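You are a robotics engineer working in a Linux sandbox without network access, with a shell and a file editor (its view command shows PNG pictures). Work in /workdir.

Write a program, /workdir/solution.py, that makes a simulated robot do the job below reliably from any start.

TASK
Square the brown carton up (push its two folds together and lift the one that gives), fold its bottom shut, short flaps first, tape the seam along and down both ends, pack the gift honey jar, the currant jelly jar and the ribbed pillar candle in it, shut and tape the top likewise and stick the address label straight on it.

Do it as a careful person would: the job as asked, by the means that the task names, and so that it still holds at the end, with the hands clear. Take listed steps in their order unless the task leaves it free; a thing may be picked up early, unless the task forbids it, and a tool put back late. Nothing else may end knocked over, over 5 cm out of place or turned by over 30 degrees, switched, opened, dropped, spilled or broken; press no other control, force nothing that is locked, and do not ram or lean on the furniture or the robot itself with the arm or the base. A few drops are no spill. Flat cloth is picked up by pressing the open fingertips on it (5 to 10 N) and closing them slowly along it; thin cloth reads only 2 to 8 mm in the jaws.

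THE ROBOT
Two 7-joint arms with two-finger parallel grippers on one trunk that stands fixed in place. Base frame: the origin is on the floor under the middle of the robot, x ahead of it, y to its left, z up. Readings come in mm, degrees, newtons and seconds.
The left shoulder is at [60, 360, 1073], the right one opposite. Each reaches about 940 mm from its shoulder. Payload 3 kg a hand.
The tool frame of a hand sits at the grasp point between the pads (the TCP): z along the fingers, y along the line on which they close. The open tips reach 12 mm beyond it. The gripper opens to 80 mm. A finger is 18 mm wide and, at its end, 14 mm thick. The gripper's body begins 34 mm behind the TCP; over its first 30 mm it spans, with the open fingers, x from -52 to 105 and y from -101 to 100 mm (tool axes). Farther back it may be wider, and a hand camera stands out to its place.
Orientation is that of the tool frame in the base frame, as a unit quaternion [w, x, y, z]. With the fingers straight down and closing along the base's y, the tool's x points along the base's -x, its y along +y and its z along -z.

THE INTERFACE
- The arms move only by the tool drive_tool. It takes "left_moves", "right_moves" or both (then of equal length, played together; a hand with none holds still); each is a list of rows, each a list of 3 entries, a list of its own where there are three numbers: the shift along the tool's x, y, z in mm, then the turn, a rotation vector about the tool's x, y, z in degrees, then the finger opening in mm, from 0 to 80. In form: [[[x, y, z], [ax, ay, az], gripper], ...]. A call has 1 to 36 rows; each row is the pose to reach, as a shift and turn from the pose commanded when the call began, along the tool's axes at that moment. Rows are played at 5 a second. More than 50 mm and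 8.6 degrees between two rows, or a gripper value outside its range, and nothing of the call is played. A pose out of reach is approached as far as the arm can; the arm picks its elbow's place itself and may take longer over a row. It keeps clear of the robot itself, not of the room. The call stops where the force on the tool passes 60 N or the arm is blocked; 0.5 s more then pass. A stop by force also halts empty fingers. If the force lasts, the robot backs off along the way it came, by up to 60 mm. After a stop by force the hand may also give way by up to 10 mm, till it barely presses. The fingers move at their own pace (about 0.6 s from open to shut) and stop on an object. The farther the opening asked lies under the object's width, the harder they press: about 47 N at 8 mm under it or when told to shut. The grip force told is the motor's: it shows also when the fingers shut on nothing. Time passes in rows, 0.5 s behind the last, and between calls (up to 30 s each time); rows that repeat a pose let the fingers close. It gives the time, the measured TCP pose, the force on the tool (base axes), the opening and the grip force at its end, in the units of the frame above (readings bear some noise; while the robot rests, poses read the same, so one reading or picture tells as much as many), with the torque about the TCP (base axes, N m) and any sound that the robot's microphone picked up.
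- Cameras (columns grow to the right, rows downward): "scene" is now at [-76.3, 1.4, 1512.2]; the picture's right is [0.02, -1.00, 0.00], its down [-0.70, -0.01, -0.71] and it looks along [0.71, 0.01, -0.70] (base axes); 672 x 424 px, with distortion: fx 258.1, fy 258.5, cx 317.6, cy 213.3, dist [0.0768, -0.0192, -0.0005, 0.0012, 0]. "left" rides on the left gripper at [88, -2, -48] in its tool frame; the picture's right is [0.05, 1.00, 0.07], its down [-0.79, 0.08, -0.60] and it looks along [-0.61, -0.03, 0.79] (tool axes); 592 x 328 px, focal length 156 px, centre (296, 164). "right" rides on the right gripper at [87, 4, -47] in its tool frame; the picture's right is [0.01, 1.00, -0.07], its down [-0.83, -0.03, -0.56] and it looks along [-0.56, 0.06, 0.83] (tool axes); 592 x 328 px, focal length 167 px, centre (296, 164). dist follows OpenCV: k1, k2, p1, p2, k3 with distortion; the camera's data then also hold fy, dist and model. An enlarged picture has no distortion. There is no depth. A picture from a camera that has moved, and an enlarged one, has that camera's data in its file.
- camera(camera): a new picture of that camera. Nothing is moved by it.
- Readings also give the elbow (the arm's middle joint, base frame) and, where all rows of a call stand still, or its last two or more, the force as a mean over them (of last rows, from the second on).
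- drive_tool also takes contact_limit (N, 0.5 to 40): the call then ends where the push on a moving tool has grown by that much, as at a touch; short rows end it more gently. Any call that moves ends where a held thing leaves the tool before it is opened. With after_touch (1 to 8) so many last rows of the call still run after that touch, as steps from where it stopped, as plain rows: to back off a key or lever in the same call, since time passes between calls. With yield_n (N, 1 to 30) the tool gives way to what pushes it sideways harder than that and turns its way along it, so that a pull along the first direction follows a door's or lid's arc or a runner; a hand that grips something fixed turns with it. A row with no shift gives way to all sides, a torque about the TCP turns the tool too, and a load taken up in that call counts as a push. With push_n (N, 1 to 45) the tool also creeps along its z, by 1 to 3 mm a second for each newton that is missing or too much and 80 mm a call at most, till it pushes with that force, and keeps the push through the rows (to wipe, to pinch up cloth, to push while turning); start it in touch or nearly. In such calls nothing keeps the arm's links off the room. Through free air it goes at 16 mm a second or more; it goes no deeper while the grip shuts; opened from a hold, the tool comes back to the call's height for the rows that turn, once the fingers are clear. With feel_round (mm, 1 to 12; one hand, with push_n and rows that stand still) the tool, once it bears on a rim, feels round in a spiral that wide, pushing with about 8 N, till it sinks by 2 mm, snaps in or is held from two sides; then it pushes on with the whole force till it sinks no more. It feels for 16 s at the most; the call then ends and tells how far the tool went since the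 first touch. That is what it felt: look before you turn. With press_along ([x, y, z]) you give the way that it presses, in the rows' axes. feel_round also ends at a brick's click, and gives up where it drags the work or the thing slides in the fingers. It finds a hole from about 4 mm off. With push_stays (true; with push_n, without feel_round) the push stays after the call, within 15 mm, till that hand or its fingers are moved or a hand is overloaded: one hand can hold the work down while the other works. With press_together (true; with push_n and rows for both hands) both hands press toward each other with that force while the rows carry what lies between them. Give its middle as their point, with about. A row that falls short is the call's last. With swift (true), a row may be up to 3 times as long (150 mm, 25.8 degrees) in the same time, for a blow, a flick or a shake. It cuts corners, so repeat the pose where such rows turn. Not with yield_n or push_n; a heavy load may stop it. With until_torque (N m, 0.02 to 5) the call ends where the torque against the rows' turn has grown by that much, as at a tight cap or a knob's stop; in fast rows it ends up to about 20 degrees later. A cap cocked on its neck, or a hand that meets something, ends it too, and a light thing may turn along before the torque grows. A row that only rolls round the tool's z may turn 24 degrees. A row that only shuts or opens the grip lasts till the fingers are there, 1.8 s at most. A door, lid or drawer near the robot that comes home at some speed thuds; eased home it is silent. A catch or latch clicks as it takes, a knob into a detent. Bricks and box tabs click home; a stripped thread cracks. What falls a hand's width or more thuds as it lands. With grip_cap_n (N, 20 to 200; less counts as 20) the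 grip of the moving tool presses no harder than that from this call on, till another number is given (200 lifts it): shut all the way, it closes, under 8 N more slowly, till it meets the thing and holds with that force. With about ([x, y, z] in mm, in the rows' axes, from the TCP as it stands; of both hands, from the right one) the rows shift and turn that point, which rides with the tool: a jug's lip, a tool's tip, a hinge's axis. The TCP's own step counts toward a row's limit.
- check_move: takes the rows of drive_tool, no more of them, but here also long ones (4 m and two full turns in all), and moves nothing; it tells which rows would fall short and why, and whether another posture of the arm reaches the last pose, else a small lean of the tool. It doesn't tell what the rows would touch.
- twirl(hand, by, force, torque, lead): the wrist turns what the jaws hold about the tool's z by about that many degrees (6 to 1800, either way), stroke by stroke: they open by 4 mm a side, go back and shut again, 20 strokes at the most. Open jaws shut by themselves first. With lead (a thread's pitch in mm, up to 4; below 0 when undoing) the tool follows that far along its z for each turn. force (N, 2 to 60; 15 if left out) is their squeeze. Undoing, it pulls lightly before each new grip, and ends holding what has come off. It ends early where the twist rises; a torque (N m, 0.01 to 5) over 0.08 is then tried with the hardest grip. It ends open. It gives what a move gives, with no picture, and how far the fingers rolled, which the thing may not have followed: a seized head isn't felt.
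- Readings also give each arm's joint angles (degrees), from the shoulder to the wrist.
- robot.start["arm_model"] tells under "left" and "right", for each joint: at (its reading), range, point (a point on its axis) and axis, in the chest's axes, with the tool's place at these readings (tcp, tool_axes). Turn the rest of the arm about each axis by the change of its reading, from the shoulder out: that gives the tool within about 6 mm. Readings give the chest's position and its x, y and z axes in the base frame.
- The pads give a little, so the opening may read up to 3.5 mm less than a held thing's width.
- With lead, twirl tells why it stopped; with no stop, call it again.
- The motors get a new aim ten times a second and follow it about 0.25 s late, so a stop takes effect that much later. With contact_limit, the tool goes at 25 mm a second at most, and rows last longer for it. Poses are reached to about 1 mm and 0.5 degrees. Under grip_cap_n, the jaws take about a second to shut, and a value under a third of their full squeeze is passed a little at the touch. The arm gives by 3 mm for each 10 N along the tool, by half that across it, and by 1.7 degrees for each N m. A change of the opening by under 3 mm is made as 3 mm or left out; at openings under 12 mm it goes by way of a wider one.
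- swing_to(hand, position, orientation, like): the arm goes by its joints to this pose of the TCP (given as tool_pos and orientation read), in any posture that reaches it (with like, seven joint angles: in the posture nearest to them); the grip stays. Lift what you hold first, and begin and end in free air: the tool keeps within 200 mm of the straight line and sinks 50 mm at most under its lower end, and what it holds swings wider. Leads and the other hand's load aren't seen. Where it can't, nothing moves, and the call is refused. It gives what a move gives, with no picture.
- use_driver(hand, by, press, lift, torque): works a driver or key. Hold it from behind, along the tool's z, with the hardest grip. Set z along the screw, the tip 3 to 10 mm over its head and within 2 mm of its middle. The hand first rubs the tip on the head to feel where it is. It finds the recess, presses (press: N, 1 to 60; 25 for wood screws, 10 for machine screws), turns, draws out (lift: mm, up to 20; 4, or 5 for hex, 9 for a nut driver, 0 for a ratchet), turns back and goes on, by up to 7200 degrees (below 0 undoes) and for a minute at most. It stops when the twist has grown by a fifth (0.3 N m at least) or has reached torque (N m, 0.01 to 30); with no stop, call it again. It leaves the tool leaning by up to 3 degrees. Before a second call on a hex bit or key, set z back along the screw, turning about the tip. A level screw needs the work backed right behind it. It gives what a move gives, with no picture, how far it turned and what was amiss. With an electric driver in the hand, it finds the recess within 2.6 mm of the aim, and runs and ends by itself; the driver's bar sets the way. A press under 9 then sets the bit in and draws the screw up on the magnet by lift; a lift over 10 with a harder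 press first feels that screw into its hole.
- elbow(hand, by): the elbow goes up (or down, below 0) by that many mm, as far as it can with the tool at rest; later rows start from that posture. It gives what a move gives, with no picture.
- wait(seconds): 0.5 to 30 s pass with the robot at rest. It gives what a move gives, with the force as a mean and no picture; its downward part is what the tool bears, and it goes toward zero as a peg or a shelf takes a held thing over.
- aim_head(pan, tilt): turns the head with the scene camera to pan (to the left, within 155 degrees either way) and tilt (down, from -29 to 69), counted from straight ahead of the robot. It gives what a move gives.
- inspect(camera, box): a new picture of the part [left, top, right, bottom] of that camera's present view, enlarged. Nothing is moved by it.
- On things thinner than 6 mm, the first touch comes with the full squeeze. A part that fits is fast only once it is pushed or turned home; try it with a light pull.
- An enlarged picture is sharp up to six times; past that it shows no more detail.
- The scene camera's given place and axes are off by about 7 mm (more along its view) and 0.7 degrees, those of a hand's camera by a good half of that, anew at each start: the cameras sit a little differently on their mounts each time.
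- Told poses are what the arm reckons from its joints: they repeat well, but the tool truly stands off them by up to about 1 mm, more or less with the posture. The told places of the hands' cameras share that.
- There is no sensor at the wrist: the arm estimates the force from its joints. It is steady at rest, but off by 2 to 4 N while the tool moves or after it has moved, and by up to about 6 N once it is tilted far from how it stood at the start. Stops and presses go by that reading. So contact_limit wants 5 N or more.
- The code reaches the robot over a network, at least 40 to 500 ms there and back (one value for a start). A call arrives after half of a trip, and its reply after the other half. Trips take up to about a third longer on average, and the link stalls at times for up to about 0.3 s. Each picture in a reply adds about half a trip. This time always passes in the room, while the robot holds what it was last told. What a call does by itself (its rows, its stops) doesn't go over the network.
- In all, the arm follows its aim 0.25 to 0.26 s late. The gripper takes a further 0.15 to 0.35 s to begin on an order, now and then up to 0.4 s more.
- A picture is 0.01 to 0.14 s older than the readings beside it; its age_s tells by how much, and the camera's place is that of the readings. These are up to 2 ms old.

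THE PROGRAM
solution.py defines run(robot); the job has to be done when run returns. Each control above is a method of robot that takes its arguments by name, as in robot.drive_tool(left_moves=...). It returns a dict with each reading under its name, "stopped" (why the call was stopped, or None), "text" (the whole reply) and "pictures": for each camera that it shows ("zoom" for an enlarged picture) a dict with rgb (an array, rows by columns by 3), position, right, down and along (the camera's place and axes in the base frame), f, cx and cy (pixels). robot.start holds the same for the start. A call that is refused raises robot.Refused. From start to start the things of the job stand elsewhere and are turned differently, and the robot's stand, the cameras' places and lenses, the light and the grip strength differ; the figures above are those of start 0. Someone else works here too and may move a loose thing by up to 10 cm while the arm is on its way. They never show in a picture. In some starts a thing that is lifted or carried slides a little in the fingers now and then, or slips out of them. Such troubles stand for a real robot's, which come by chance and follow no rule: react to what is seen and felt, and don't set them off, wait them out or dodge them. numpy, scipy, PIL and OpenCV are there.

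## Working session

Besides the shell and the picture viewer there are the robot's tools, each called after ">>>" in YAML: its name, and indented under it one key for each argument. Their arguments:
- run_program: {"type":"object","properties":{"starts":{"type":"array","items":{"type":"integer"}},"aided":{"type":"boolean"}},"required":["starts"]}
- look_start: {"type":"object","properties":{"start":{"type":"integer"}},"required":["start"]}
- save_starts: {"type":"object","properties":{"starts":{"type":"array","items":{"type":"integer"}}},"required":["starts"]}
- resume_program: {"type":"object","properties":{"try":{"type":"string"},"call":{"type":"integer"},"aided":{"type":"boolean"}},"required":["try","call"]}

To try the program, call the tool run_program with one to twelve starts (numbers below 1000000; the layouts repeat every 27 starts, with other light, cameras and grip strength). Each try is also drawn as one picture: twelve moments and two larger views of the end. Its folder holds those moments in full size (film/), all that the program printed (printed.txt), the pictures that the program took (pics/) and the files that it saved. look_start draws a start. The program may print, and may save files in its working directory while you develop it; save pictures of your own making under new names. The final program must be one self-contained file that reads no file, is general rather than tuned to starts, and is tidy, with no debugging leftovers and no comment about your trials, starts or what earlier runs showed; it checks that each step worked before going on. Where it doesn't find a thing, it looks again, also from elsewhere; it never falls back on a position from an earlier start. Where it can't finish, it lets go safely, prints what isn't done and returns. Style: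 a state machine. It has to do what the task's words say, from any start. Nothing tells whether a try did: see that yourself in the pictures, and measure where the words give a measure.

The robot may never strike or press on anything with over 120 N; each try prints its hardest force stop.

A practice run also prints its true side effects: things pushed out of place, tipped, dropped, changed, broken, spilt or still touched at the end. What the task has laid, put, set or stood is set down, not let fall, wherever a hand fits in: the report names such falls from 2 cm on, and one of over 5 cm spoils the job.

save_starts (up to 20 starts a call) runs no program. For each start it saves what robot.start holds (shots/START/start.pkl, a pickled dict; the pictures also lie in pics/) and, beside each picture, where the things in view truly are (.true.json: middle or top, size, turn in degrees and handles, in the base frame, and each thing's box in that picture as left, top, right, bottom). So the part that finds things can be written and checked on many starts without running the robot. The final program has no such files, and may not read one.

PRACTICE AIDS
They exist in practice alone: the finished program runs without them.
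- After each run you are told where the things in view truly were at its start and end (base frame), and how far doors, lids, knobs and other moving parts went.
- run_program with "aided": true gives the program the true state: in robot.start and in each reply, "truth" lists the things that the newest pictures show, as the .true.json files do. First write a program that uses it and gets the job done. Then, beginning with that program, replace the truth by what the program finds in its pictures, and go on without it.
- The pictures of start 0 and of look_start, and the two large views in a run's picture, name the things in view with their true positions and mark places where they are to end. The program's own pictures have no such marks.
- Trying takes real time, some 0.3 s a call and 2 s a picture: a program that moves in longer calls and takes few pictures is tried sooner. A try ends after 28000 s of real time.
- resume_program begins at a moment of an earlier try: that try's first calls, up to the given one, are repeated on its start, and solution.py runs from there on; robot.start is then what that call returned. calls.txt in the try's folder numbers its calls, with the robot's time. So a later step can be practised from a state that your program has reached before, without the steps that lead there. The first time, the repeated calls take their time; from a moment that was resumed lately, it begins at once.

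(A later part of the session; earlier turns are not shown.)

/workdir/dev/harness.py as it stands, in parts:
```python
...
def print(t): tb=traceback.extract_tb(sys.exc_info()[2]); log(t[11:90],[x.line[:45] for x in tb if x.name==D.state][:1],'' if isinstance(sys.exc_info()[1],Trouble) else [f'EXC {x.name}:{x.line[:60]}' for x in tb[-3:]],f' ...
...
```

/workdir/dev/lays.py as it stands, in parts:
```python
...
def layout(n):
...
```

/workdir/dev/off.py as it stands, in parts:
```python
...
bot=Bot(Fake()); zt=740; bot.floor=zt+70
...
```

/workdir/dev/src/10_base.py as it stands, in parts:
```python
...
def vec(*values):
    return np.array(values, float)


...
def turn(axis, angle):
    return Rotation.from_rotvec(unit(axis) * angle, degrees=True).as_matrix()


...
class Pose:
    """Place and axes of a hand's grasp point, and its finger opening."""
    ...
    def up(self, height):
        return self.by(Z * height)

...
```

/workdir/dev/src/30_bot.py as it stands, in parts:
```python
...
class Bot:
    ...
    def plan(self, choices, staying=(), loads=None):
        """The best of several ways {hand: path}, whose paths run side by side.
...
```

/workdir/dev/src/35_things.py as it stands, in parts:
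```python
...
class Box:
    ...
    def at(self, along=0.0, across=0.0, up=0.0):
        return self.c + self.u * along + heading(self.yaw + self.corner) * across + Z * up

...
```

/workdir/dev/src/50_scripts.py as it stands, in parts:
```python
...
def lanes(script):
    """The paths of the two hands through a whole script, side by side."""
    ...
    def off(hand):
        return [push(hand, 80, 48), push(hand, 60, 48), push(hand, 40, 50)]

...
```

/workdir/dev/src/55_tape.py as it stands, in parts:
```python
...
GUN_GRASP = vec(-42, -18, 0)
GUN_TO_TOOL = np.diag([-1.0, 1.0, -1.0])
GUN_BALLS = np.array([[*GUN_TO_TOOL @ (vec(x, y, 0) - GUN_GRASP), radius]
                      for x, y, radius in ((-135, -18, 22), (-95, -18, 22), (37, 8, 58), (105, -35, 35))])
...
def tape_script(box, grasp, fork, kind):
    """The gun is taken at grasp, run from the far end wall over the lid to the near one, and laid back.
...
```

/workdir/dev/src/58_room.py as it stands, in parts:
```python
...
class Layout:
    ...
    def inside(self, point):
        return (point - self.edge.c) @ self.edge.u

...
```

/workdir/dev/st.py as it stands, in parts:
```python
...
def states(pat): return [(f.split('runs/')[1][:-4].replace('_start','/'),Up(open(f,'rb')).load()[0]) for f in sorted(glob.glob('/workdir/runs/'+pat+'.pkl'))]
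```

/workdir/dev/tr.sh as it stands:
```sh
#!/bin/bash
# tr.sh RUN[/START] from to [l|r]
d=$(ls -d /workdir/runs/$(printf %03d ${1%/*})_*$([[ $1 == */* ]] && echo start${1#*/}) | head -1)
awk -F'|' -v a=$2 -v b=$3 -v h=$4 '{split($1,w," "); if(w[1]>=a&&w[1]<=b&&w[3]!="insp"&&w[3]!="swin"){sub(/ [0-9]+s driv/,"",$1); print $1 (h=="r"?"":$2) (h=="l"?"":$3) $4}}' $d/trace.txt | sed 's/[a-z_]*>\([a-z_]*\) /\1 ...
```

View /tmp/m.png

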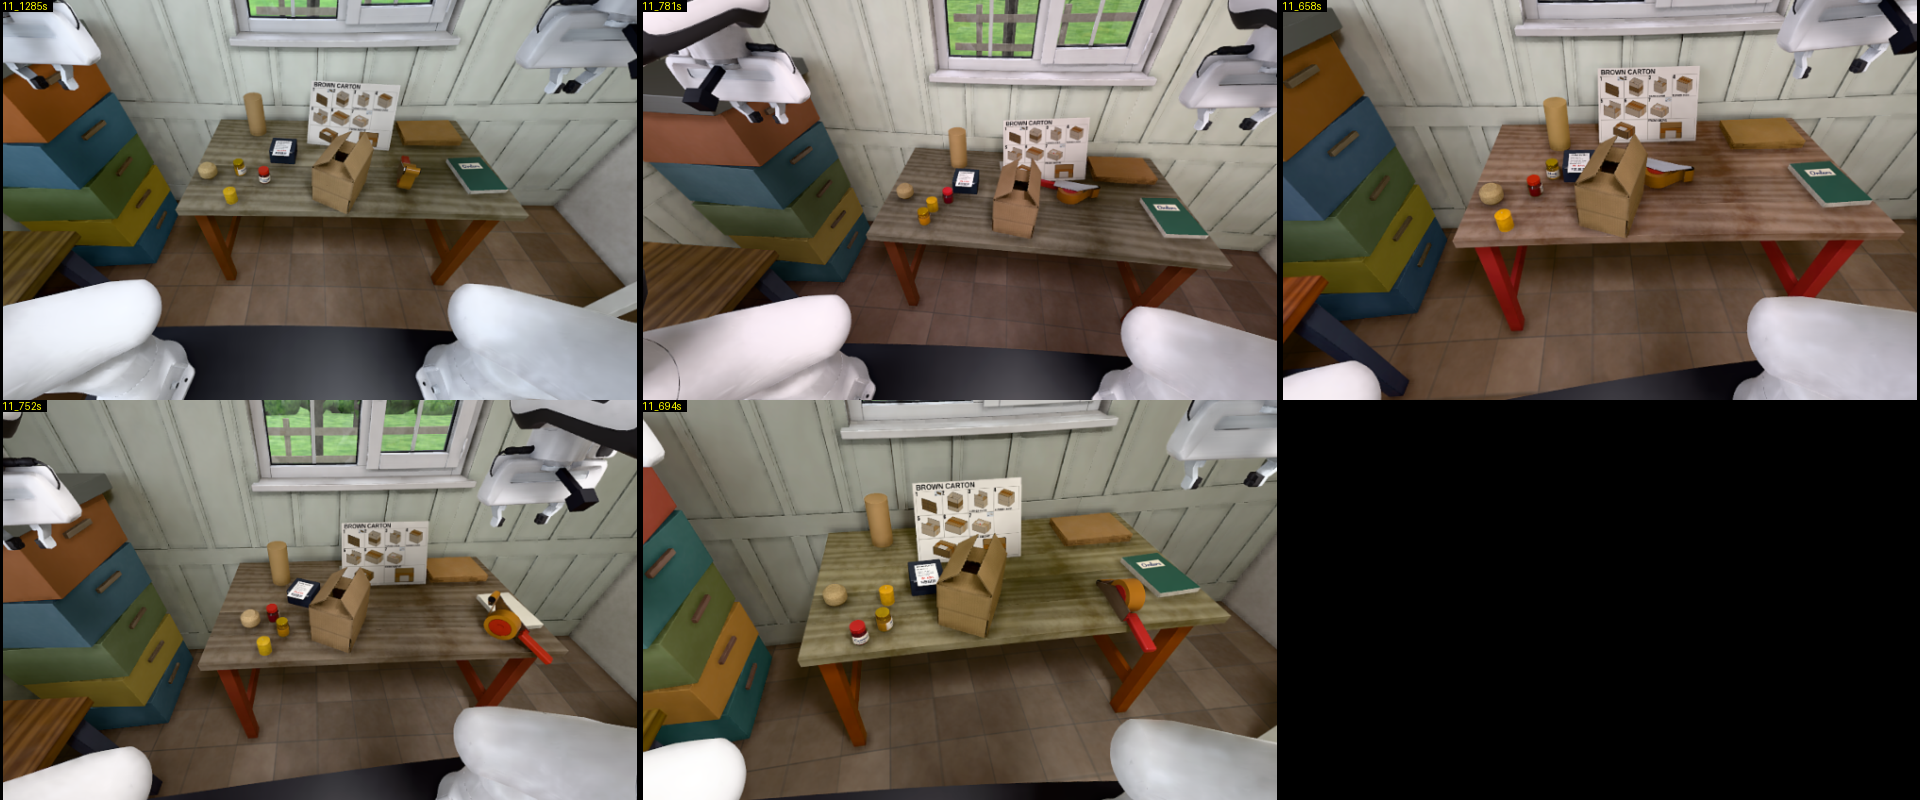

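```bash
cd /workdir/dev && sed -n 1,112p src/55_tape.py; grep -n "GUN" src/35_things.py
```

```text
# ---------------------------------------------------------------- the tape gun
# Its axes: x from the handle to the roller, y toward the roll, z up as it lies.

ROLLER = vec(139, -54, 0)
ROLLER_RADIUS = 12.0
GUN_GRASP = vec(-42, -18, 0)
GUN_TO_TOOL = np.diag([-1.0, 1.0, -1.0])
GUN_BALLS = np.array([[*GUN_TO_TOOL @ (vec(x, y, 0) - GUN_GRASP), radius]
                      for x, y, radius in ((-135, -18, 22), (-95, -18, 22), (37, 8, 58), (105, -35, 35))])
GUN_HALF_THICKNESS = 28.0
GOOD_LEAN = 32.0
TAPE_DOWN = 43.0
AT_WALL = HALF_LENGTH + ROLLER_RADIUS
UP_WALL, OVER_LID, DOWN_WALL = 0.0, 6.0, 88.0


def gun_pose(roller, travel, pitch, wind=0.0, slid=0.0):
    """The right hand that holds the gun's roller at a point, its handle pitched ahead from upright.

    The wrist is rolled on by wind; slid is how far the handle has come out of the jaws.
    """
    x = -Z * cos(pitch) - travel * sin(pitch)
    y = -travel * cos(pitch) + Z * sin(pitch)
    gun = np.column_stack([x, y, np.cross(x, y)])
    return Pose(roller + gun @ (GUN_GRASP - ROLLER - X * slid), gun @ GUN_TO_TOOL @ turn(Z, wind), 0)


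def brace_pose(box, kind):
    """The left hand pressing on the far long flap, clear of the gun's way."""
    point = box.at(-20, 56, LID)
    if kind == 0:
        return Pose.touching(point, axes(leaning(box.v, 28), x=box.v), (FINGER_HALF_WIDTH, 0, FINGER_END), 50)
    return pusher(point, box.v, 30, kind, 40)


def tape_script(box, grasp, fork, kind):
    """The gun is taken at grasp, run from the far end wall over the lid to the near one, and laid back.

    In a weak grip it sags as it is lifted; pressing its side against the carton's trues it up again.
    """
    def gun(along, up, pitch=OVER_LID, across=0.0, wind=0.0):
        return gun_pose(box.at(along, across, LID + up), -box.u, pitch, wind)

    brace, lifted, beside = brace_pose(box, kind), grasp.up(150), -HALF_WIDTH - GUN_HALF_THICKNESS
    aside, drawn_in = gun(50, 60, across=-230), Pose(vec(600, -560, lifted.p[2] + 50), GUN_TO_TOOL, 0)
    return {"approach": [(fork, lifted.jaws(64)), (None, grasp.up(45).jaws(64))],
            "reach": rights([grasp.jaws(64)]),
            "lift": rights([grasp.up(40), lifted]),
            "bring": rights([drawn_in, aside, gun(40, -50, across=-220)]),
            "true up": rights([gun(40, -50, across=beside + 2)]),
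            "rise": rights([gun(40, -50, across=beside - 10), gun(50, 70, across=beside - 10)]),
            "start": rights([gun(AT_WALL + 20, -TAPE_DOWN, UP_WALL, wind=30), gun(AT_WALL, 30, UP_WALL), gun(70, 12)]),
            "change": lefts([fork.up(45), fork.up(60).by(box.v * 90), brace.up(45), brace]),
            "finish": rights([gun(0, 12), *(gun(-AT_WALL - 10, 14, pitch) for pitch in (OVER_LID, 33, 60, DOWN_WALL)),
                              gun(-AT_WALL, -TAPE_DOWN, DOWN_WALL), gun(-AT_WALL - 25, -TAPE_DOWN, 30)]),
            "back": rights([gun(-AT_WALL - 25, 60, 30), gun(-60, 70, 20, -130), aside, drawn_in, lifted]),
            "lay": rights([grasp.up(15)])}


def return_script(gun, home, lean, roll, side, way):
    """The right hand lifts a stray gun lightly by its butt, so that it dangles, and lays it down at home.

    The hand leans back from the roller by lean and sideways by roll; side picks where its camera is, and way
    how it turns. Half a turn more, made between two good leans, brings an overturned gun onto its proper side.
    """
    def hand(gun, along, up, yaw, tilt):
        point = gun.at(along, GUN_HANDLE[1], GUN_HANDLE[2] + up)
        return Pose.touching(point, tilt @ axes(-Z, x=heading(yaw)), 3 * Z, 0)

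    flips = gun.corner != home.corner and lean >= GOOD_LEAN
    home = home if flips else replace(home, corner=gun.corner)
    yaw, spin = gun.yaw + 180 * side, (home.yaw - gun.yaw + 180 * flips) % 360 - 360 * way
    grasp = hand(gun, GUN_BUTT + 22, 0, yaw, turn(gun.u, roll) @ turn(gun.v, -lean))
    before = grasp.by(-grasp.R[:, 2] * 45).jaws(66)
    midway = Pose(vec(600, -560, gun.c[2] + 480), axes(-Z, x=heading(yaw + spin / 2)), 0)
    laying = [hand(home, along, up, yaw + spin, turn(home.v, -GOOD_LEAN)) for along, up in
              [(30, 320), *((30 - 286 * cos(a), 286 * sin(a)) for a in (90, 80, 70, 60, 45)), (GUN_BUTT, 60),
               (GUN_BUTT + 7, -1)]]
    return {"approach": rights([before.up(120), before]),
            "reach": rights([grasp.jaws(66)]),
            "lift": rights([grasp.up(20), grasp.up(290)]),
            "carry": rights([grasp.up(450).toward(midway, 0.3), midway, laying[0]]),
            "lay": rights(laying[1:]),
            "leave": rights([laying[-1].by(Z * 80 - home.u * 40).jaws(40)])}


def peek_script(box, lean):
    """The right hand holds its camera beyond the far end wall."""
    peek = Pose(box.at(125, 0, LID + 32), axes(leaning(box.u, lean), x=box.u), 80)
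    return {"peek": rights([peek.by(Z * 60 - box.u * 40), peek])}


class TapeRun:
    """One pass of the gun's roller up the far end wall, along the seam and down the near end wall.

    Places are those of the roller's axle: along u from the carton's middle, and up from its lid.
    """
    FAR_PUSH, LID_PUSH, NEAR_PUSH, HOLD = 6.5, 11.0, 8.5, 27.0

    def __init__(self, bot, box):
        self.bot, self.box = bot, box
        self.slid = self.wind = self.along = 0.0
        self.sink = 2.0
        self.tare = np.zeros(3)
        self.unwinds = False

    def go(self, *places, across=0.0, step=10):
        """Takes the roller through places (along, up, pitch)."""
        poses = [gun_pose(self.box.at(along, across, LID + up), -self.box.u, pitch, self.wind, self.slid)
                 for along, up, pitch in places]
68:GUN_HUB, GUN_RED, GUN_HANDLE, GUN_BUTT = (37, 8, 53), (37, 35, 53), (-88, -18, 29), -152.0
```

```bash
cd /workdir/dev && grep -n "def " src/20_arm.py src/30_bot.py | cut -c5- | tr -s ' ' | tr '\n' ';'; echo; sed -n '/def plan/,/def park/p' src/30_bot.py | head -120; cat trg.py | head -40
```

```text
20_arm.py:16:def clearance(a, b):;20_arm.py:25: def __init__(self, model, chest, chest_axes):;20_arm.py:36: def forward(self, q):;20_arm.py:48: def solve(self, q, pose, rounds=3):;20_arm.py:61: def postures(self, pose, near):;20_arm.py:67: def balls(self, q):;20_arm.py:79: def follow(self, q, path, floor, laden=False):;30_bot.py:21: def __init__(self, robot):;30_bot.py:33: def call(self, name, **arguments):;30_bot.py:41: def pose(self, hand):;30_bot.py:46: def gap(self, hand):;30_bot.py:49: def force(self, hand):;30_bot.py:52: def torque(self, hand):;30_bot.py:55: def joints(self, hand):;30_bot.py:58: def settle(self, hand):;30_bot.py:62: def move(self, step=40.0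, angle=7.5, hold=0, **arguments):;30_bot.py:81: def _turned_far(self, hand, poses):;30_bot.py:84: def _play(self, rows, options):;30_bot.py:104: def go(self, hand, *path, **options):;30_bot.py:107: def both(self, pairs, **options):;30_bot.py:116: def gently(self, pairs, limit=26):;30_bot.py:121: def reach(self, pairs, limit=9, leeway=4):;30_bot.py:127: def shift(self, hand, by, **options):;30_bot.py:130: def jaws(self, hand, gap, **options):;30_bot.py:133: def touch(self, hand, by, limit=5):;30_bot.py:137: def bear(self, hand, push):;30_bot.py:146: def aloft(self, hand, pose):;30_bot.py:154: def plan(self, choices, staying=(), loads=None):;30_bot.py:185: def can_follow(self, scripts, staying=(), loads=None):;30_bot.py:188: def _candidates(self, hand, path, stays, load):;30_bot.py:206: def swing(self, hand, pose, posture, detours=3):;30_bot.py:221: def begin(self, scripts, staying=(), loads=None):;30_bot.py:231: def park(self, *hands):;
    def plan(self, choices, staying=(), loads=None):
        """The best of several ways {hand: path}, whose paths run side by side.

        The hands named in staying keep their posture; loads holds balls that ride on a hand.
        """
        best = Plan(-np.inf, {}, {}, -1)
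        for choice, paths in enumerate(choices):
            paths = {hand: [self.aim[hand] if hand in staying else self.aloft(hand, path[0])] + path
                     for hand, path in paths.items()}
            tried = {hand: self._candidates(hand, path, hand in staying, (loads or {}).get(hand))
                     for hand, path in paths.items()}
            if any(len(margin) == 0 for _, margin, _, _ in tried.values()):
                continue
            if len(tried) == 1:
                (hand, (postures, margin, effort, _)), = tried.items()
                i = np.argmax(margin - effort)
                plan = Plan(margin[i], paths, {hand: postures[i]}, choice)
            else:
                (ql, ml, el, bl), (qr, mr, er, br) = tried["left"], tried["right"]
                apart = np.minimum(clearance(bl[:, None, :, LIMB_AND_WRIST], br[None]),
                                   clearance(bl[:, None], br[None, :, :, LIMB_AND_WRIST]))
                margin = np.minimum(np.minimum(ml[:, None], mr[None]), (apart.min(2) - 2) / 2)
                score = margin + 0.2 * (ml[:, None] + mr[None]) - el[:, None] - er[None]
                i, j = np.unravel_index(np.argmax(score), score.shape)
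                plan = Plan(margin[i, j], paths, {"left": ql[i], "right": qr[j]}, choice)
            if plan.margin > best.margin + 1:
                best = plan
            if best.margin >= 0.75 * AMPLE:
                break
        return best

    def can_follow(self, scripts, staying=(), loads=None):
        return self.plan([lanes(script) for script in scripts], staying, loads).margin > 2

    def _candidates(self, hand, path, stays, load):
        arm, q = self.arms[hand], self.joints(hand)
        postures = q[None] if stays else arm.postures(path[0], q)
        if len(postures) == 0:
            return postures, [], [], []
        track, margin = arm.follow(postures, path, self.floor, load is not None)
        margin = np.minimum(margin, AMPLE)
        effort = np.abs(postures - q) @ vec(1, 1, 1, 1, 1, 1, 0.3) / 80
        keep = []
        for i in np.argsort(effort - margin):
            if len(keep) < 20 and all(np.abs(postures[i] - postures[k]).max() > 9 for k in keep):
                keep.append(i)
        balls = arm.balls(track[keep])
        if load is not None:
            riding = np.array([np.c_[pose.p + load[:, :3] @ pose.R.T, load[:, 3]] for pose in path])
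            balls = np.concatenate([balls, np.broadcast_to(riding, (len(keep), *riding.shape))], 2)
        return postures[keep], margin[keep], effort[keep], balls

    def swing(self, hand, pose, posture, detours=3):
        """Goes by the joints to a pose high in free air. Where the arm finds no way, it sets out from farther off."""
        if abs(pose.gap - self.aim[hand].gap) > 2:
            self.go(hand, self.aim[hand].jaws(pose.gap))
        x, y, z, w = Rotation.from_matrix(pose.R).as_quat().tolist()
        try:
            reply = self.call("swing_to", hand=hand, position=pose.p.tolist(), orientation=[w, x, y, z],
                              like=posture.tolist())
        except Trouble as refusal:
            require(detours, str(refusal))
            self.shift(hand, 90 * unit(PARKED[hand].p + 100 * X - self.aim[hand].p))
            return self.swing(hand, pose, posture, detours - 1)
        self.settle(hand)
        require(not reply["stopped"], reply["stopped"])

    def begin(self, scripts, staying=(), loads=None):
        """Picks the script that the arms can follow best, takes its postures, and gives it."""
        plan = self.plan([lanes(script) for script in scripts], staying, loads)
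        if plan.margin < 0:
            raise Trouble("the arms cannot reach the work")
        for hand, path in plan.paths.items():
            if hand not in staying:
                self.swing(hand, path[0], plan.postures[hand])
        return scripts[plan.choice]

    def park(self, *hands):
import sys,time
from st import *
import off
from off import *
(_,j),=states('109_start196/st_0491*'); off.bot=bot=j.bot
print(j.gun_home.c,j.gun_home.yaw,j.box.c)
def ok(gun):
    carton=card_balls(slabs(j.box,j.flaps,SHUT))
    toward = np.sign((gun.c[:2] - SHOULDERS["right"]) @ gun.v[:2])
    for lean, roll in product((GOOD_LEAN, 0, -25), (0, 12 * toward, 22 * toward)):
        scripts = [return_script(gun, j.gun_home, lean, roll, side, way) for side in (0, 1) for way in (0, 1)]
        scripts = [{"stay": lefts([bot.aim["left"]]), **s} for s in scripts if clearance(hand_balls(s), carton) > 5]
        if bot.can_follow(scripts, ["left"]): return f'{lean:.0f}/{abs(roll):.0f}'
    return '-'
t=time.time()
for x,y,yaw in ((652,-580,129),(809,-537,172)): print(ok(Box(vec(x,y,j.eyes.table),yaw,-90)),time.time()-t)
for x in (600,680,760):
  for y in (-450,-560,-680):
    print(x,y,[ok(Box(vec(x,y,j.eyes.table),yaw,-90)) for yaw in (90,130,170,210)],flush=True)
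```

```bash
cd /workdir/dev && cat st.py | head -30; ls ../runs/124_start196/ | grep st_ | grep fetch_gun; cat > t.py <<'E'
import sys,time,glob
from st import *
import off
from off import *
for d in sorted(glob.glob('../runs/124_start*'))+sorted(glob.glob('../runs/110_start*')):
    f=sorted(glob.glob(d+'/st_*fetch_gun*'))
    if not f: continue
    (_,j),=states(f[0][8:]); off.bot=bot=j.bot
    gun=j.gun
    grasp = Pose(gun.at(*GUN_GRASP[:2], 28), turn(Z, gun.yaw) @ GUN_TO_TOOL, 0)
    out=[]
    for x,y,dz in ((600,-560,50),(680,-560,30),(720,-520,30),(700,-560,0),(None,0,0)):
        ss=[]
        for kind in (0,1,-1):
            s=tape_script(j.box,grasp,bot.aim['left'],kind)
            if x: 
                p=Pose(vec(x,y,grasp.p[2]+150+dz),GUN_TO_TOOL,0)
            else: p=grasp.up(150)
            s['bring'][0]=(None,p); s['back'][3]=(None,p); ss.append(s)
        out.append(round(bot.plan([lanes(s) for s in ss],['left'],{'right':GUN_BALLS}).margin))
    print(d[-12:],gun.c[:2].round(),round(gun.yaw),'inside',round(j.layout.inside(vec(600,-540,0))),'aside',ss[0]['bring'][1][1].p.round(),out,flush=True)
E
python t.py
```

```text
import glob,io,pickle,sys,types,os
import off as m
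class Up(pickle.Unpickler):
    def persistent_load(s,k): return None if k=='robot' else m.np.zeros(k,'uint8') if isinstance(k,tuple) else getattr(m,k)
def states(pat): return [(f.split('runs/')[1][:-4].replace('_start','/'),Up(open(f,'rb')).load()[0]) for f in sorted(glob.glob('/workdir/runs/'+pat+'.pkl'))]
st_0265_fetch_gun.pkl
st_0513_fetch_gun.pkl
st_0544_fetch_gun.pklTraceback (most recent call last):
  File "/workdir/dev/t.py", line 8, in <module>
    (_,j),=states(f[0][8:]); off.bot=bot=j.bot
    ^^^^^^
ValueError: not enough values to unpack (expected 1, got 0)
```

```bash
cd /workdir/dev && sed -i 's/states(f\[0\]\[8:\])/states(f[0][8:-4])/' t.py && python t.py
```

```text
124_start196 [ 717. -586.] 40 inside 89 aside [ 619. -372. 1172.] [8, 8, 8, 8, 8]
124_start198 [ 792. -438.] 8 inside 19 aside [ 647. -375. 1154.] [14, 14, 14, 14, 14]
124_start204 [ 714. -550.] 26 inside 105 aside [ 635. -383. 1160.] [13, 13, 13, 13, 13]
124_start205 [ 689. -666.] 10 inside 96 aside [ 639. -379. 1171.] [10, 10, 10, 10, 10]
124_start207 [ 784. -456.] 49 inside 58 aside [ 633. -386. 1162.] [12, 12, 12, 12, 12]
124_start208 [ 813. -599.] -3 inside 22 aside [ 637. -376. 1156.] [12, 12, 12, 12, 12]
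124_start216 [ 799. -632.] -16 inside 8 aside [ 645. -394. 1166.] [9, 9, 9, 9, 9]
124_start217 [ 704. -649.] -39 inside 95 aside [ 642. -385. 1167.] [13, 13, 13, 13, 13]
124_start218 [ 748. -643.] 11 inside 112 aside [ 628. -363. 1172.] [9, 9, 9, 9, 9]
124_start219 [ 756. -694.] -41 inside 72 aside [ 639. -383. 1163.] [13, 13, 13, 13, 12]
124_start220 [ 825. -558.] -6 inside 5 aside [ 660. -380. 1164.] [12, 12, 12, 12, 12]
124_start221 [ 817. -625.] 28 inside 8 aside [ 648. -379. 1172.] [14, 14, 14, 14, -24]
110_start165 [ 754. -692.] -42 inside 72 aside [ 655. -377. 1162.] [10, 10, 10, 10, 10]
110_start178 [ 690. -666.] 10 inside 96 aside [ 643. -391. 1172.] [9, 9, 9, 9, 9]
110_start191 [ 747. -644.] 10 inside 113 aside [ 622. -378. 1173.] [9, 9, 9, 9, 9]
110_start192 [ 755. -692.] -41 inside 74 aside [ 629. -378. 1163.] [10, 10, 10, 10, 10]
110_start196 [ 717. -586.] 40 inside 88 aside [ 625. -375. 1172.] [10, 10, 10, 10, 10]
110_start197 [ 718. -592.] -4 inside 82 aside [ 660. -380. 1172.] [12, 12, 12, 12, 12]
110_start198 [ 792. -439.] 8 inside 18 aside [ 645. -377. 1154.] [13, 13, 13, 13, 13]
110_start199 [ 786. -496.] -15 inside 16 aside [ 649. -376. 1163.] [14, 14, 14, 14, 14]
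110_start200 [ 839. -500.] 20 inside 35 aside [ 631. -379. 1154.] [12, 12, 12, 12, 12]
110_start201 [ 790. -654.] -52 inside 79 aside [ 640. -403. 1170.] [12, 12, 12, 12, 12]
110_start203 [ 768. -716.] 0 inside 57 aside [ 637. -416. 1155.] [11, 10, 10, 10, 10]
110_start204 [ 714. -550.] 26 inside 104 aside [ 638. -384. 1160.] [13, 13, 13, 13, 13]
```

```bash
cd /workdir/dev && ./tr.sh 127/198 317 331 r; ls ../runs/127_start198/pics | awk -F_ '$1>=316 && $1<=336' | tr '\n' ' '; sed -n '/^def draw_script/,/^def /p' src/*.py; sed -n '/def seek/,/def [a-z_]*(self/p' src/45_eyes.py; grep -n "gun" ../runs/127_start198/log.txt | sed -n 30,45p
```

```text
317 seek r* 399,-449,1300 F2,-2,-1 T0,0.3,-0.1 g79.5/0 
319 tip_gun>draw_by_roll>swing left r* 400,-449,1300 F2,-2,-1 T0,0.3,0 g0/37 
321 tip_gun>draw approach r* 756,-423,894 F2,-3,0 T0.3,0.1,0.1 g0/37 
322 tip_gun>draw_by_roll>touch left r* 756,-423,849 F0,-3,-1 T0.2,0,0.1 g0/37 TOUCH
323 tip_gun>draw left r* 776,-340,849 F2,-6,10 T0.3,0.2,0 g0/37 
324 tip_gun>draw_by_roll>jaws left r* 776,-340,849 F2,-5,9 T0.3,0.2,0 g0/37 
325 tip_gun>draw leave r* 774,-339,973 F2,-3,-2 T0.2,0.2,0 g0/37 
326 tip_gun>draw_by_roll>park left r* 640,-342,1053 F2,-3,-2 T0.2,0.4,0.1 g0/37 
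329 seek r* 521,-329,1130 F0,-3,-2 T0.2,0,0.1 g79.5/0 
331 seek r* 399,-450,1300 F2,-1,-1 T0,0.1,-0.1 g79.5/0 
328_zoom.json 328_zoom.png 329_zoom.json 329_zoom.png def draw_script(hand, top, goal, spin, gap, lean=0):
    """Fingertips bear on the top of a thing and draw it over the table to goal; spin is the hand's turn against it."""
    def bearing(box):
        R = outreach(hand, box.c, lean) @ axes(-Z, x=heading(box.yaw + spin))
        return Pose.touching(box.c, R, FINGER_END * Z, gap)

    start, end = bearing(top), bearing(goal)
    return {"approach": only(hand, [start.by(Z * 90 - start.R[:, 2] * 40), start.up(45)]),
            "draw": only(hand, [start, end]),
            "leave": only(hand, [end.up(3).jaws(3 * gap), end.up(130).jaws(3 * gap)])}


def nudged(flat, wall, offset, travel):
    def seek(self, hand, finder, *arguments):
        """Runs a finder with the head camera and, where that fails, with the camera of a hand held over the table."""
        with suppress(Trouble):
            return finder(*arguments)
        self.bot.go(hand, replace(PARKED[hand], p=LOOKOUTS[hand] + Z * self.table), hold=2)
        self.camera = hand
        try:
            return finder(*arguments)
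        finally:
            self.camera = "scene"
            self.bot.go(hand, PARKED[hand])

    def overview(self):
59:=fetch_gun@266
60: [275] fetch_gun:18 r 610,-520,1002 F3,-2,-1 g34 heard: thud
62:fetch_gun: dropped []  @276
63:=find_gun@281
64:gun: 636,-559,11,90 -> return_gun@283
65:=return_gun@283
66:=find_gun@296
67:gun: 786,-447,6,90 -> fetch_gun@298
68:=fetch_gun@298
69: [307] fetch_gun:18 r 642,-364,1043 F-1,-2,-5 g34 heard: thud
71:fetch_gun: dropped []  @308
72:=find_gun@313
73:   gun ? FAIL
74:   gun ? FAIL
75:gun: 785,-447,6,90 -> tip_gun@317
76:=tip_gun@317
```

```bash
cd /workdir/dev && grep -n "gun\|GUN" src/40_vision.py src/45_eyes.py src/35_things.py | head -60
```

```text
src/40_vision.py:147:def gun_marks(corner):
src/40_vision.py:148:    """Points of the tape gun that show from above, in groups of one colour. Overturned, its plate hides a part."""
src/40_vision.py:150:        return is_red, np.array(list(product(np.linspace(GUN_BUTT + 6, front, 4), (-25, -11), heights)))
src/40_vision.py:154:        return [(is_red, GUN_HUB + 32 * spokes), (is_not_red, GUN_HUB + 43 * spokes), handle(-35, (16, 42))]
src/40_vision.py:156:    return [(is_red, GUN_HUB + 32 * spokes), (is_orange, GUN_HUB + 43 * spokes), handle(-85, (8, 32)), (is_pale, plate)]
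src/40_vision.py:160:    """The same for a gun that stands on edge, on its butt and its roll; they count from under the roll."""
src/40_vision.py:168:def match_gun(view, places, yaws, corners, least, marks_of=gun_marks, red=GUN_RED):
src/40_vision.py:169:    """The gun that fits the colours of a picture best, when a red point of it lies at one of the places."""
src/40_vision.py:170:    def shares(gun):
src/40_vision.py:171:        frame = np.array([gun.u, heading(gun.yaw + gun.corner), Z])
src/40_vision.py:172:        for test, marks in marks_of(gun.corner):
src/40_vision.py:176:    require(len(places), "the tape gun is not to be seen")
src/40_vision.py:180:    guns = [Box(np.zeros(3), wrap(yaw), corner) for yaw, corner in product(yaws, corners)]
src/40_vision.py:181:    scores = np.array([np.prod(list(shares(gun)), 0) for gun in guns])
src/40_vision.py:182:    require(scores.max() > least, "the tape gun is not to be seen")
src/40_vision.py:184:    return replace(guns[best], c=places[place] - guns[best].at(*red))
src/45_eyes.py:171:    def gun(self, edge):
src/45_eyes.py:172:        """The tape gun; u runs from the handle to the roller. Overturned, it is mirrored: its corner is -90."""
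src/45_eyes.py:173:        rough = self.gun_in(self.overview(), self.gun_places(edge, GUN_RED[2]))
src/45_eyes.py:174:        return self.gun_close(self.look(rough.at(-35, 0, 40), 140), rough)
src/45_eyes.py:176:    def gun_on_edge(self, edge):
src/45_eyes.py:177:        view, places = self.overview(), self.gun_places(edge, EDGEWISE_RED[2])
src/45_eyes.py:179:        return match_gun(view, places, range(0, 360, 2), [90], 0.45, edgewise_marks, EDGEWISE_RED)
src/45_eyes.py:181:    def gun_places(self, edge, height):
src/45_eyes.py:185:    def gun_near(self, gun, camera):
src/45_eyes.py:186:        view = self.look(gun.at(-35, 0, 40), 200, camera)
src/45_eyes.py:187:        return self.gun_close(view, self.gun_in(view, grid(gun.at(*GUN_RED), 180, 5)))
src/45_eyes.py:189:    def gun_in(self, view, places):
src/45_eyes.py:191:        return match_gun(view, places, range(0, 360, 4), (90, -90), 0.15)
src/45_eyes.py:193:    def gun_close(self, view, rough):
src/45_eyes.py:194:        places = grid(rough.at(*GUN_RED), 12, 0.8).reshape(-1, 3)
src/45_eyes.py:195:        return match_gun(view, places, rough.yaw + np.arange(-7, 7.1, 0.5), [rough.corner], 0.5)
src/35_things.py:68:GUN_HUB, GUN_RED, GUN_HANDLE, GUN_BUTT = (37, 8, 53), (37, 35, 53), (-88, -18, 29), -152.0
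```

```bash
cd /workdir/dev && sed -n 145,186p src/40_vision.py; sed -n 171,197p src/45_eyes.py; for s in 198 205 220 204 218; do ls ../runs/127_start$s/pics | tail -6 | tr '\n' ' '; echo; done; tail -n 3 ../runs/127_start{198,205,220,204,218}/log.txt | cut -c1-400;  python mont.py -c 2 -w 800 ../runs/127_start198/pics/328_zoom.png ../runs/127_start198/pics/329_zoom.png
```

```text
def gun_marks(corner):
    """Points of the tape gun that show from above, in groups of one colour. Overturned, its plate hides a part."""
    def handle(front, heights):
        return is_red, np.array(list(product(np.linspace(GUN_BUTT + 6, front, 4), (-25, -11), heights)))

    if corner > 0:
        spokes = ring(range(0, 360, 20))
        return [(is_red, GUN_HUB + 32 * spokes), (is_not_red, GUN_HUB + 43 * spokes), handle(-35, (16, 42))]
    spokes, plate = ring(range(50, 131, 10)), np.array(list(product((-28, 5, 30, 55), (20, -24), [57])))
    return [(is_red, GUN_HUB + 32 * spokes), (is_orange, GUN_HUB + 43 * spokes), handle(-85, (8, 32)), (is_pale, plate)]


def edgewise_marks(_):
    """The same for a gun that stands on edge, on its butt and its roll; they count from under the roll."""
    handle = [(along, across, 0.38 * along + up)
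              for along, across, up in product((-182, -170, -155, -140), (-10, 10), (76, 89))]
    rims = [(51 * cos(angle), 55 + 51 * sin(angle)) for angle in range(0, 360, 30)] + [(63, 120), (73, 150)]
    body = [(along, across, up) for along, up in rims for across in (-22, 22)]
    return [(is_red, np.array(handle)), (vividness, np.array(body))]


def match_gun(view, places, yaws, corners, least, marks_of=gun_marks, red=GUN_RED):
    """The gun that fits the colours of a picture best, when a red point of it lies at one of the places."""
    def shares(gun):
        frame = np.array([gun.u, heading(gun.yaw + gun.corner), Z])
        for test, marks in marks_of(gun.corner):
            pixels = view.pixel(places[:, None] + (marks - red) @ frame)
            yield ndimage.map_coordinates(masks[test], pixels.T[::-1], order=1).mean(0)

    require(len(places), "the tape gun is not to be seen")
    blur = 1.5 * view.focal / norm(places.mean(0) - view.eye)
    masks = {test: ndimage.gaussian_filter(np.float32(test(view.logs)), blur)
             for test in {test for corner in corners for test, _ in marks_of(corner)}}
    guns = [Box(np.zeros(3), wrap(yaw), corner) for yaw, corner in product(yaws, corners)]
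    scores = np.array([np.prod(list(shares(gun)), 0) for gun in guns])
    require(scores.max() > least, "the tape gun is not to be seen")
    best, place = np.unravel_index(scores.argmax(), scores.shape)
    return replace(guns[best], c=places[place] - guns[best].at(*red))


    def gun(self, edge):
        """The tape gun; u runs from the handle to the roller. Overturned, it is mirrored: its corner is -90."""
        rough = self.gun_in(self.overview(), self.gun_places(edge, GUN_RED[2]))
        return self.gun_close(self.look(rough.at(-35, 0, 40), 140), rough)

    def gun_on_edge(self, edge):
        view, places = self.overview(), self.gun_places(edge, EDGEWISE_RED[2])
        places = places[is_red(view.colour(places)) & view.shows(places)]
        return match_gun(view, places, range(0, 360, 2), [90], 0.45, edgewise_marks, EDGEWISE_RED)

    def gun_places(self, edge, height):
        places = grid(BENCH + vec(50, -290, self.table + height), (320, 450), 5)
        return places[(places - edge.c) @ edge.u > 0]

    def gun_near(self, gun, camera):
        view = self.look(gun.at(-35, 0, 40), 200, camera)
        return self.gun_close(view, self.gun_in(view, grid(gun.at(*GUN_RED), 180, 5)))

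    def gun_in(self, view, places):
        places = places[is_red(view.colour(places)) & view.shows(places)]
        return match_gun(view, places, range(0, 360, 4), (90, -90), 0.15)

    def gun_close(self, view, rough):
        places = grid(rough.at(*GUN_RED), 12, 0.8).reshape(-1, 3)
        return match_gun(view, places, rough.yaw + np.arange(-7, 7.1, 0.5), [rough.corner], 0.5)

    def string_ball(self, middle):
586_zoom.json 586_zoom.png 606_scene.json 606_scene.png 607_zoom.json 607_zoom.png 
368_zoom.json 368_zoom.png 375_scene.json 375_scene.png 376_zoom.json 376_zoom.png 
354_zoom.json 354_zoom.png 361_scene.json 361_scene.png 362_zoom.json 362_zoom.png 
361_zoom.json 361_zoom.png 375_scene.json 375_scene.png 376_zoom.json 376_zoom.png 
384_zoom.json 384_zoom.png 390_scene.json 390_scene.png 391_zoom.json 391_zoom.png 
==> ../runs/127_start198/log.txt <==
gun: 785,-447,6,90 -> end@547
== end @547 t=1284
    end  ('665,-208,859', -27.0, 90) ('702,-135,901', -27.0)

==> ../runs/127_start205/log.txt <==
tip_gun: the arms cannot reach the work ['self.draw_by_roll(Box(gun.at(-8, 0, 108), gun']  @323
== end @328 t=658
    end  ('635,-216,877', -26.0, 90) ('671,-143,919', -26.0)

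==> ../runs/127_start220/log.txt <==
tip_gun: the arms cannot reach the work ['self.draw_by_roll(Box(gun.at(-8, 0, 108), gun']  @309
== end @314 t=693
    end  ('667,-207,869', -21.0, 90) ('697,-131,911', -21.0)

==> ../runs/127_start204/log.txt <==
return_gun: a hand met something in its way ['bot.reach(script["reach"])']  @320
== end @327 t=781
    end  ('668,-207,865', -11.0, 90) ('683,-127,907', -11.0)

==> ../runs/127_start218/log.txt <==
tip_gun: the arms cannot reach the work ['self.draw_by_roll(Box(gun.at(-8, 0, 108), gun']  @336
== end @341 t=751
    end  ('629,-211,878', -29.0, 90) ('668,-140,920', -29.0)
/workdir/runs/127_start196 (1600, 502) ['328_zoom.png', '329_zoom.png']
```

View /tmp/m.png

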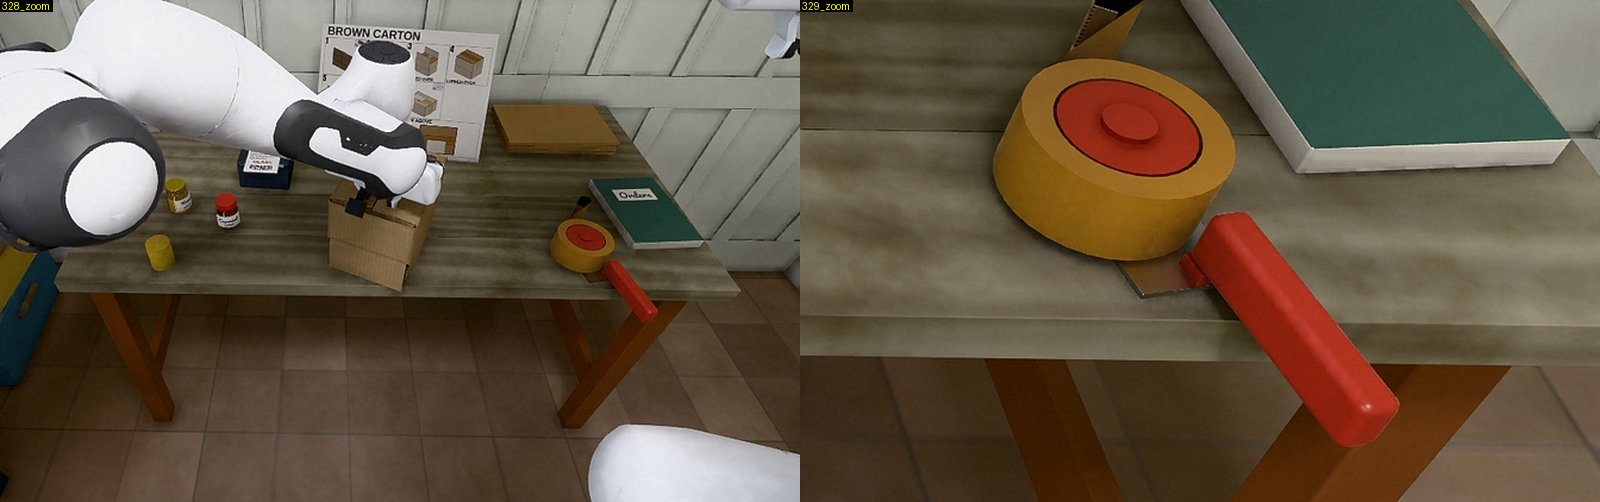

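```bash
cd /workdir/dev && ls ../runs/127_start198/pics | grep png | awk -F_ '$1>=355 && $1<=385' | tr '\n' ' '; echo; for s in 205 220 204 218; do ls ../runs/127_start$s/pics | grep png | tail -9 | tr '\n' ' '; echo; done
```

```text
362_zoom.png 364_zoom.png 366_zoom.png 377_zoom.png 379_zoom.png 381_zoom.png 
354_zoom.png 356_zoom.png 360_zoom.png 362_zoom.png 363_zoom.png 366_zoom.png 368_zoom.png 375_scene.png 376_zoom.png 
343_zoom.png 345_zoom.png 348_zoom.png 349_zoom.png 351_zoom.png 352_zoom.png 354_zoom.png 361_scene.png 362_zoom.png 
331_zoom.png 344_zoom.png 346_zoom.png 347_zoom.png 358_zoom.png 360_zoom.png 361_zoom.png 375_scene.png 376_zoom.png 
373_zoom.png 375_zoom.png 378_zoom.png 379_zoom.png 381_zoom.png 382_zoom.png 384_zoom.png 390_scene.png 391_zoom.png 
```

```bash
cd /workdir/dev && R=../runs/127_start; python mont.py -c 3 -w 640 ${R}198/pics/{366,364,381}_zoom.png ${R}205/pics/{360,362,363}_zoom.png ${R}220/pics/{348,349,351}_zoom.png ${R}204/pics/{358,360,361}_zoom.png; ls ${R}205 | grep -v "^st_\|^see_"
```

```text
/workdir/runs/127_start196 (1920, 1604) ['366_zoom.png', '364_zoom.png', '381_zoom.png', '360_zoom.png', '362_zoom.png', '363_zoom.png', '348_zoom.png', '349_zoom.png', '351_zoom.png', '358_zoom.png', '360_zoom.png', '361_zoom.png']
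calls.txt
film
film.png
joints.txt
log.txt
pics
printed.txt
solution.py
trace.txt
```

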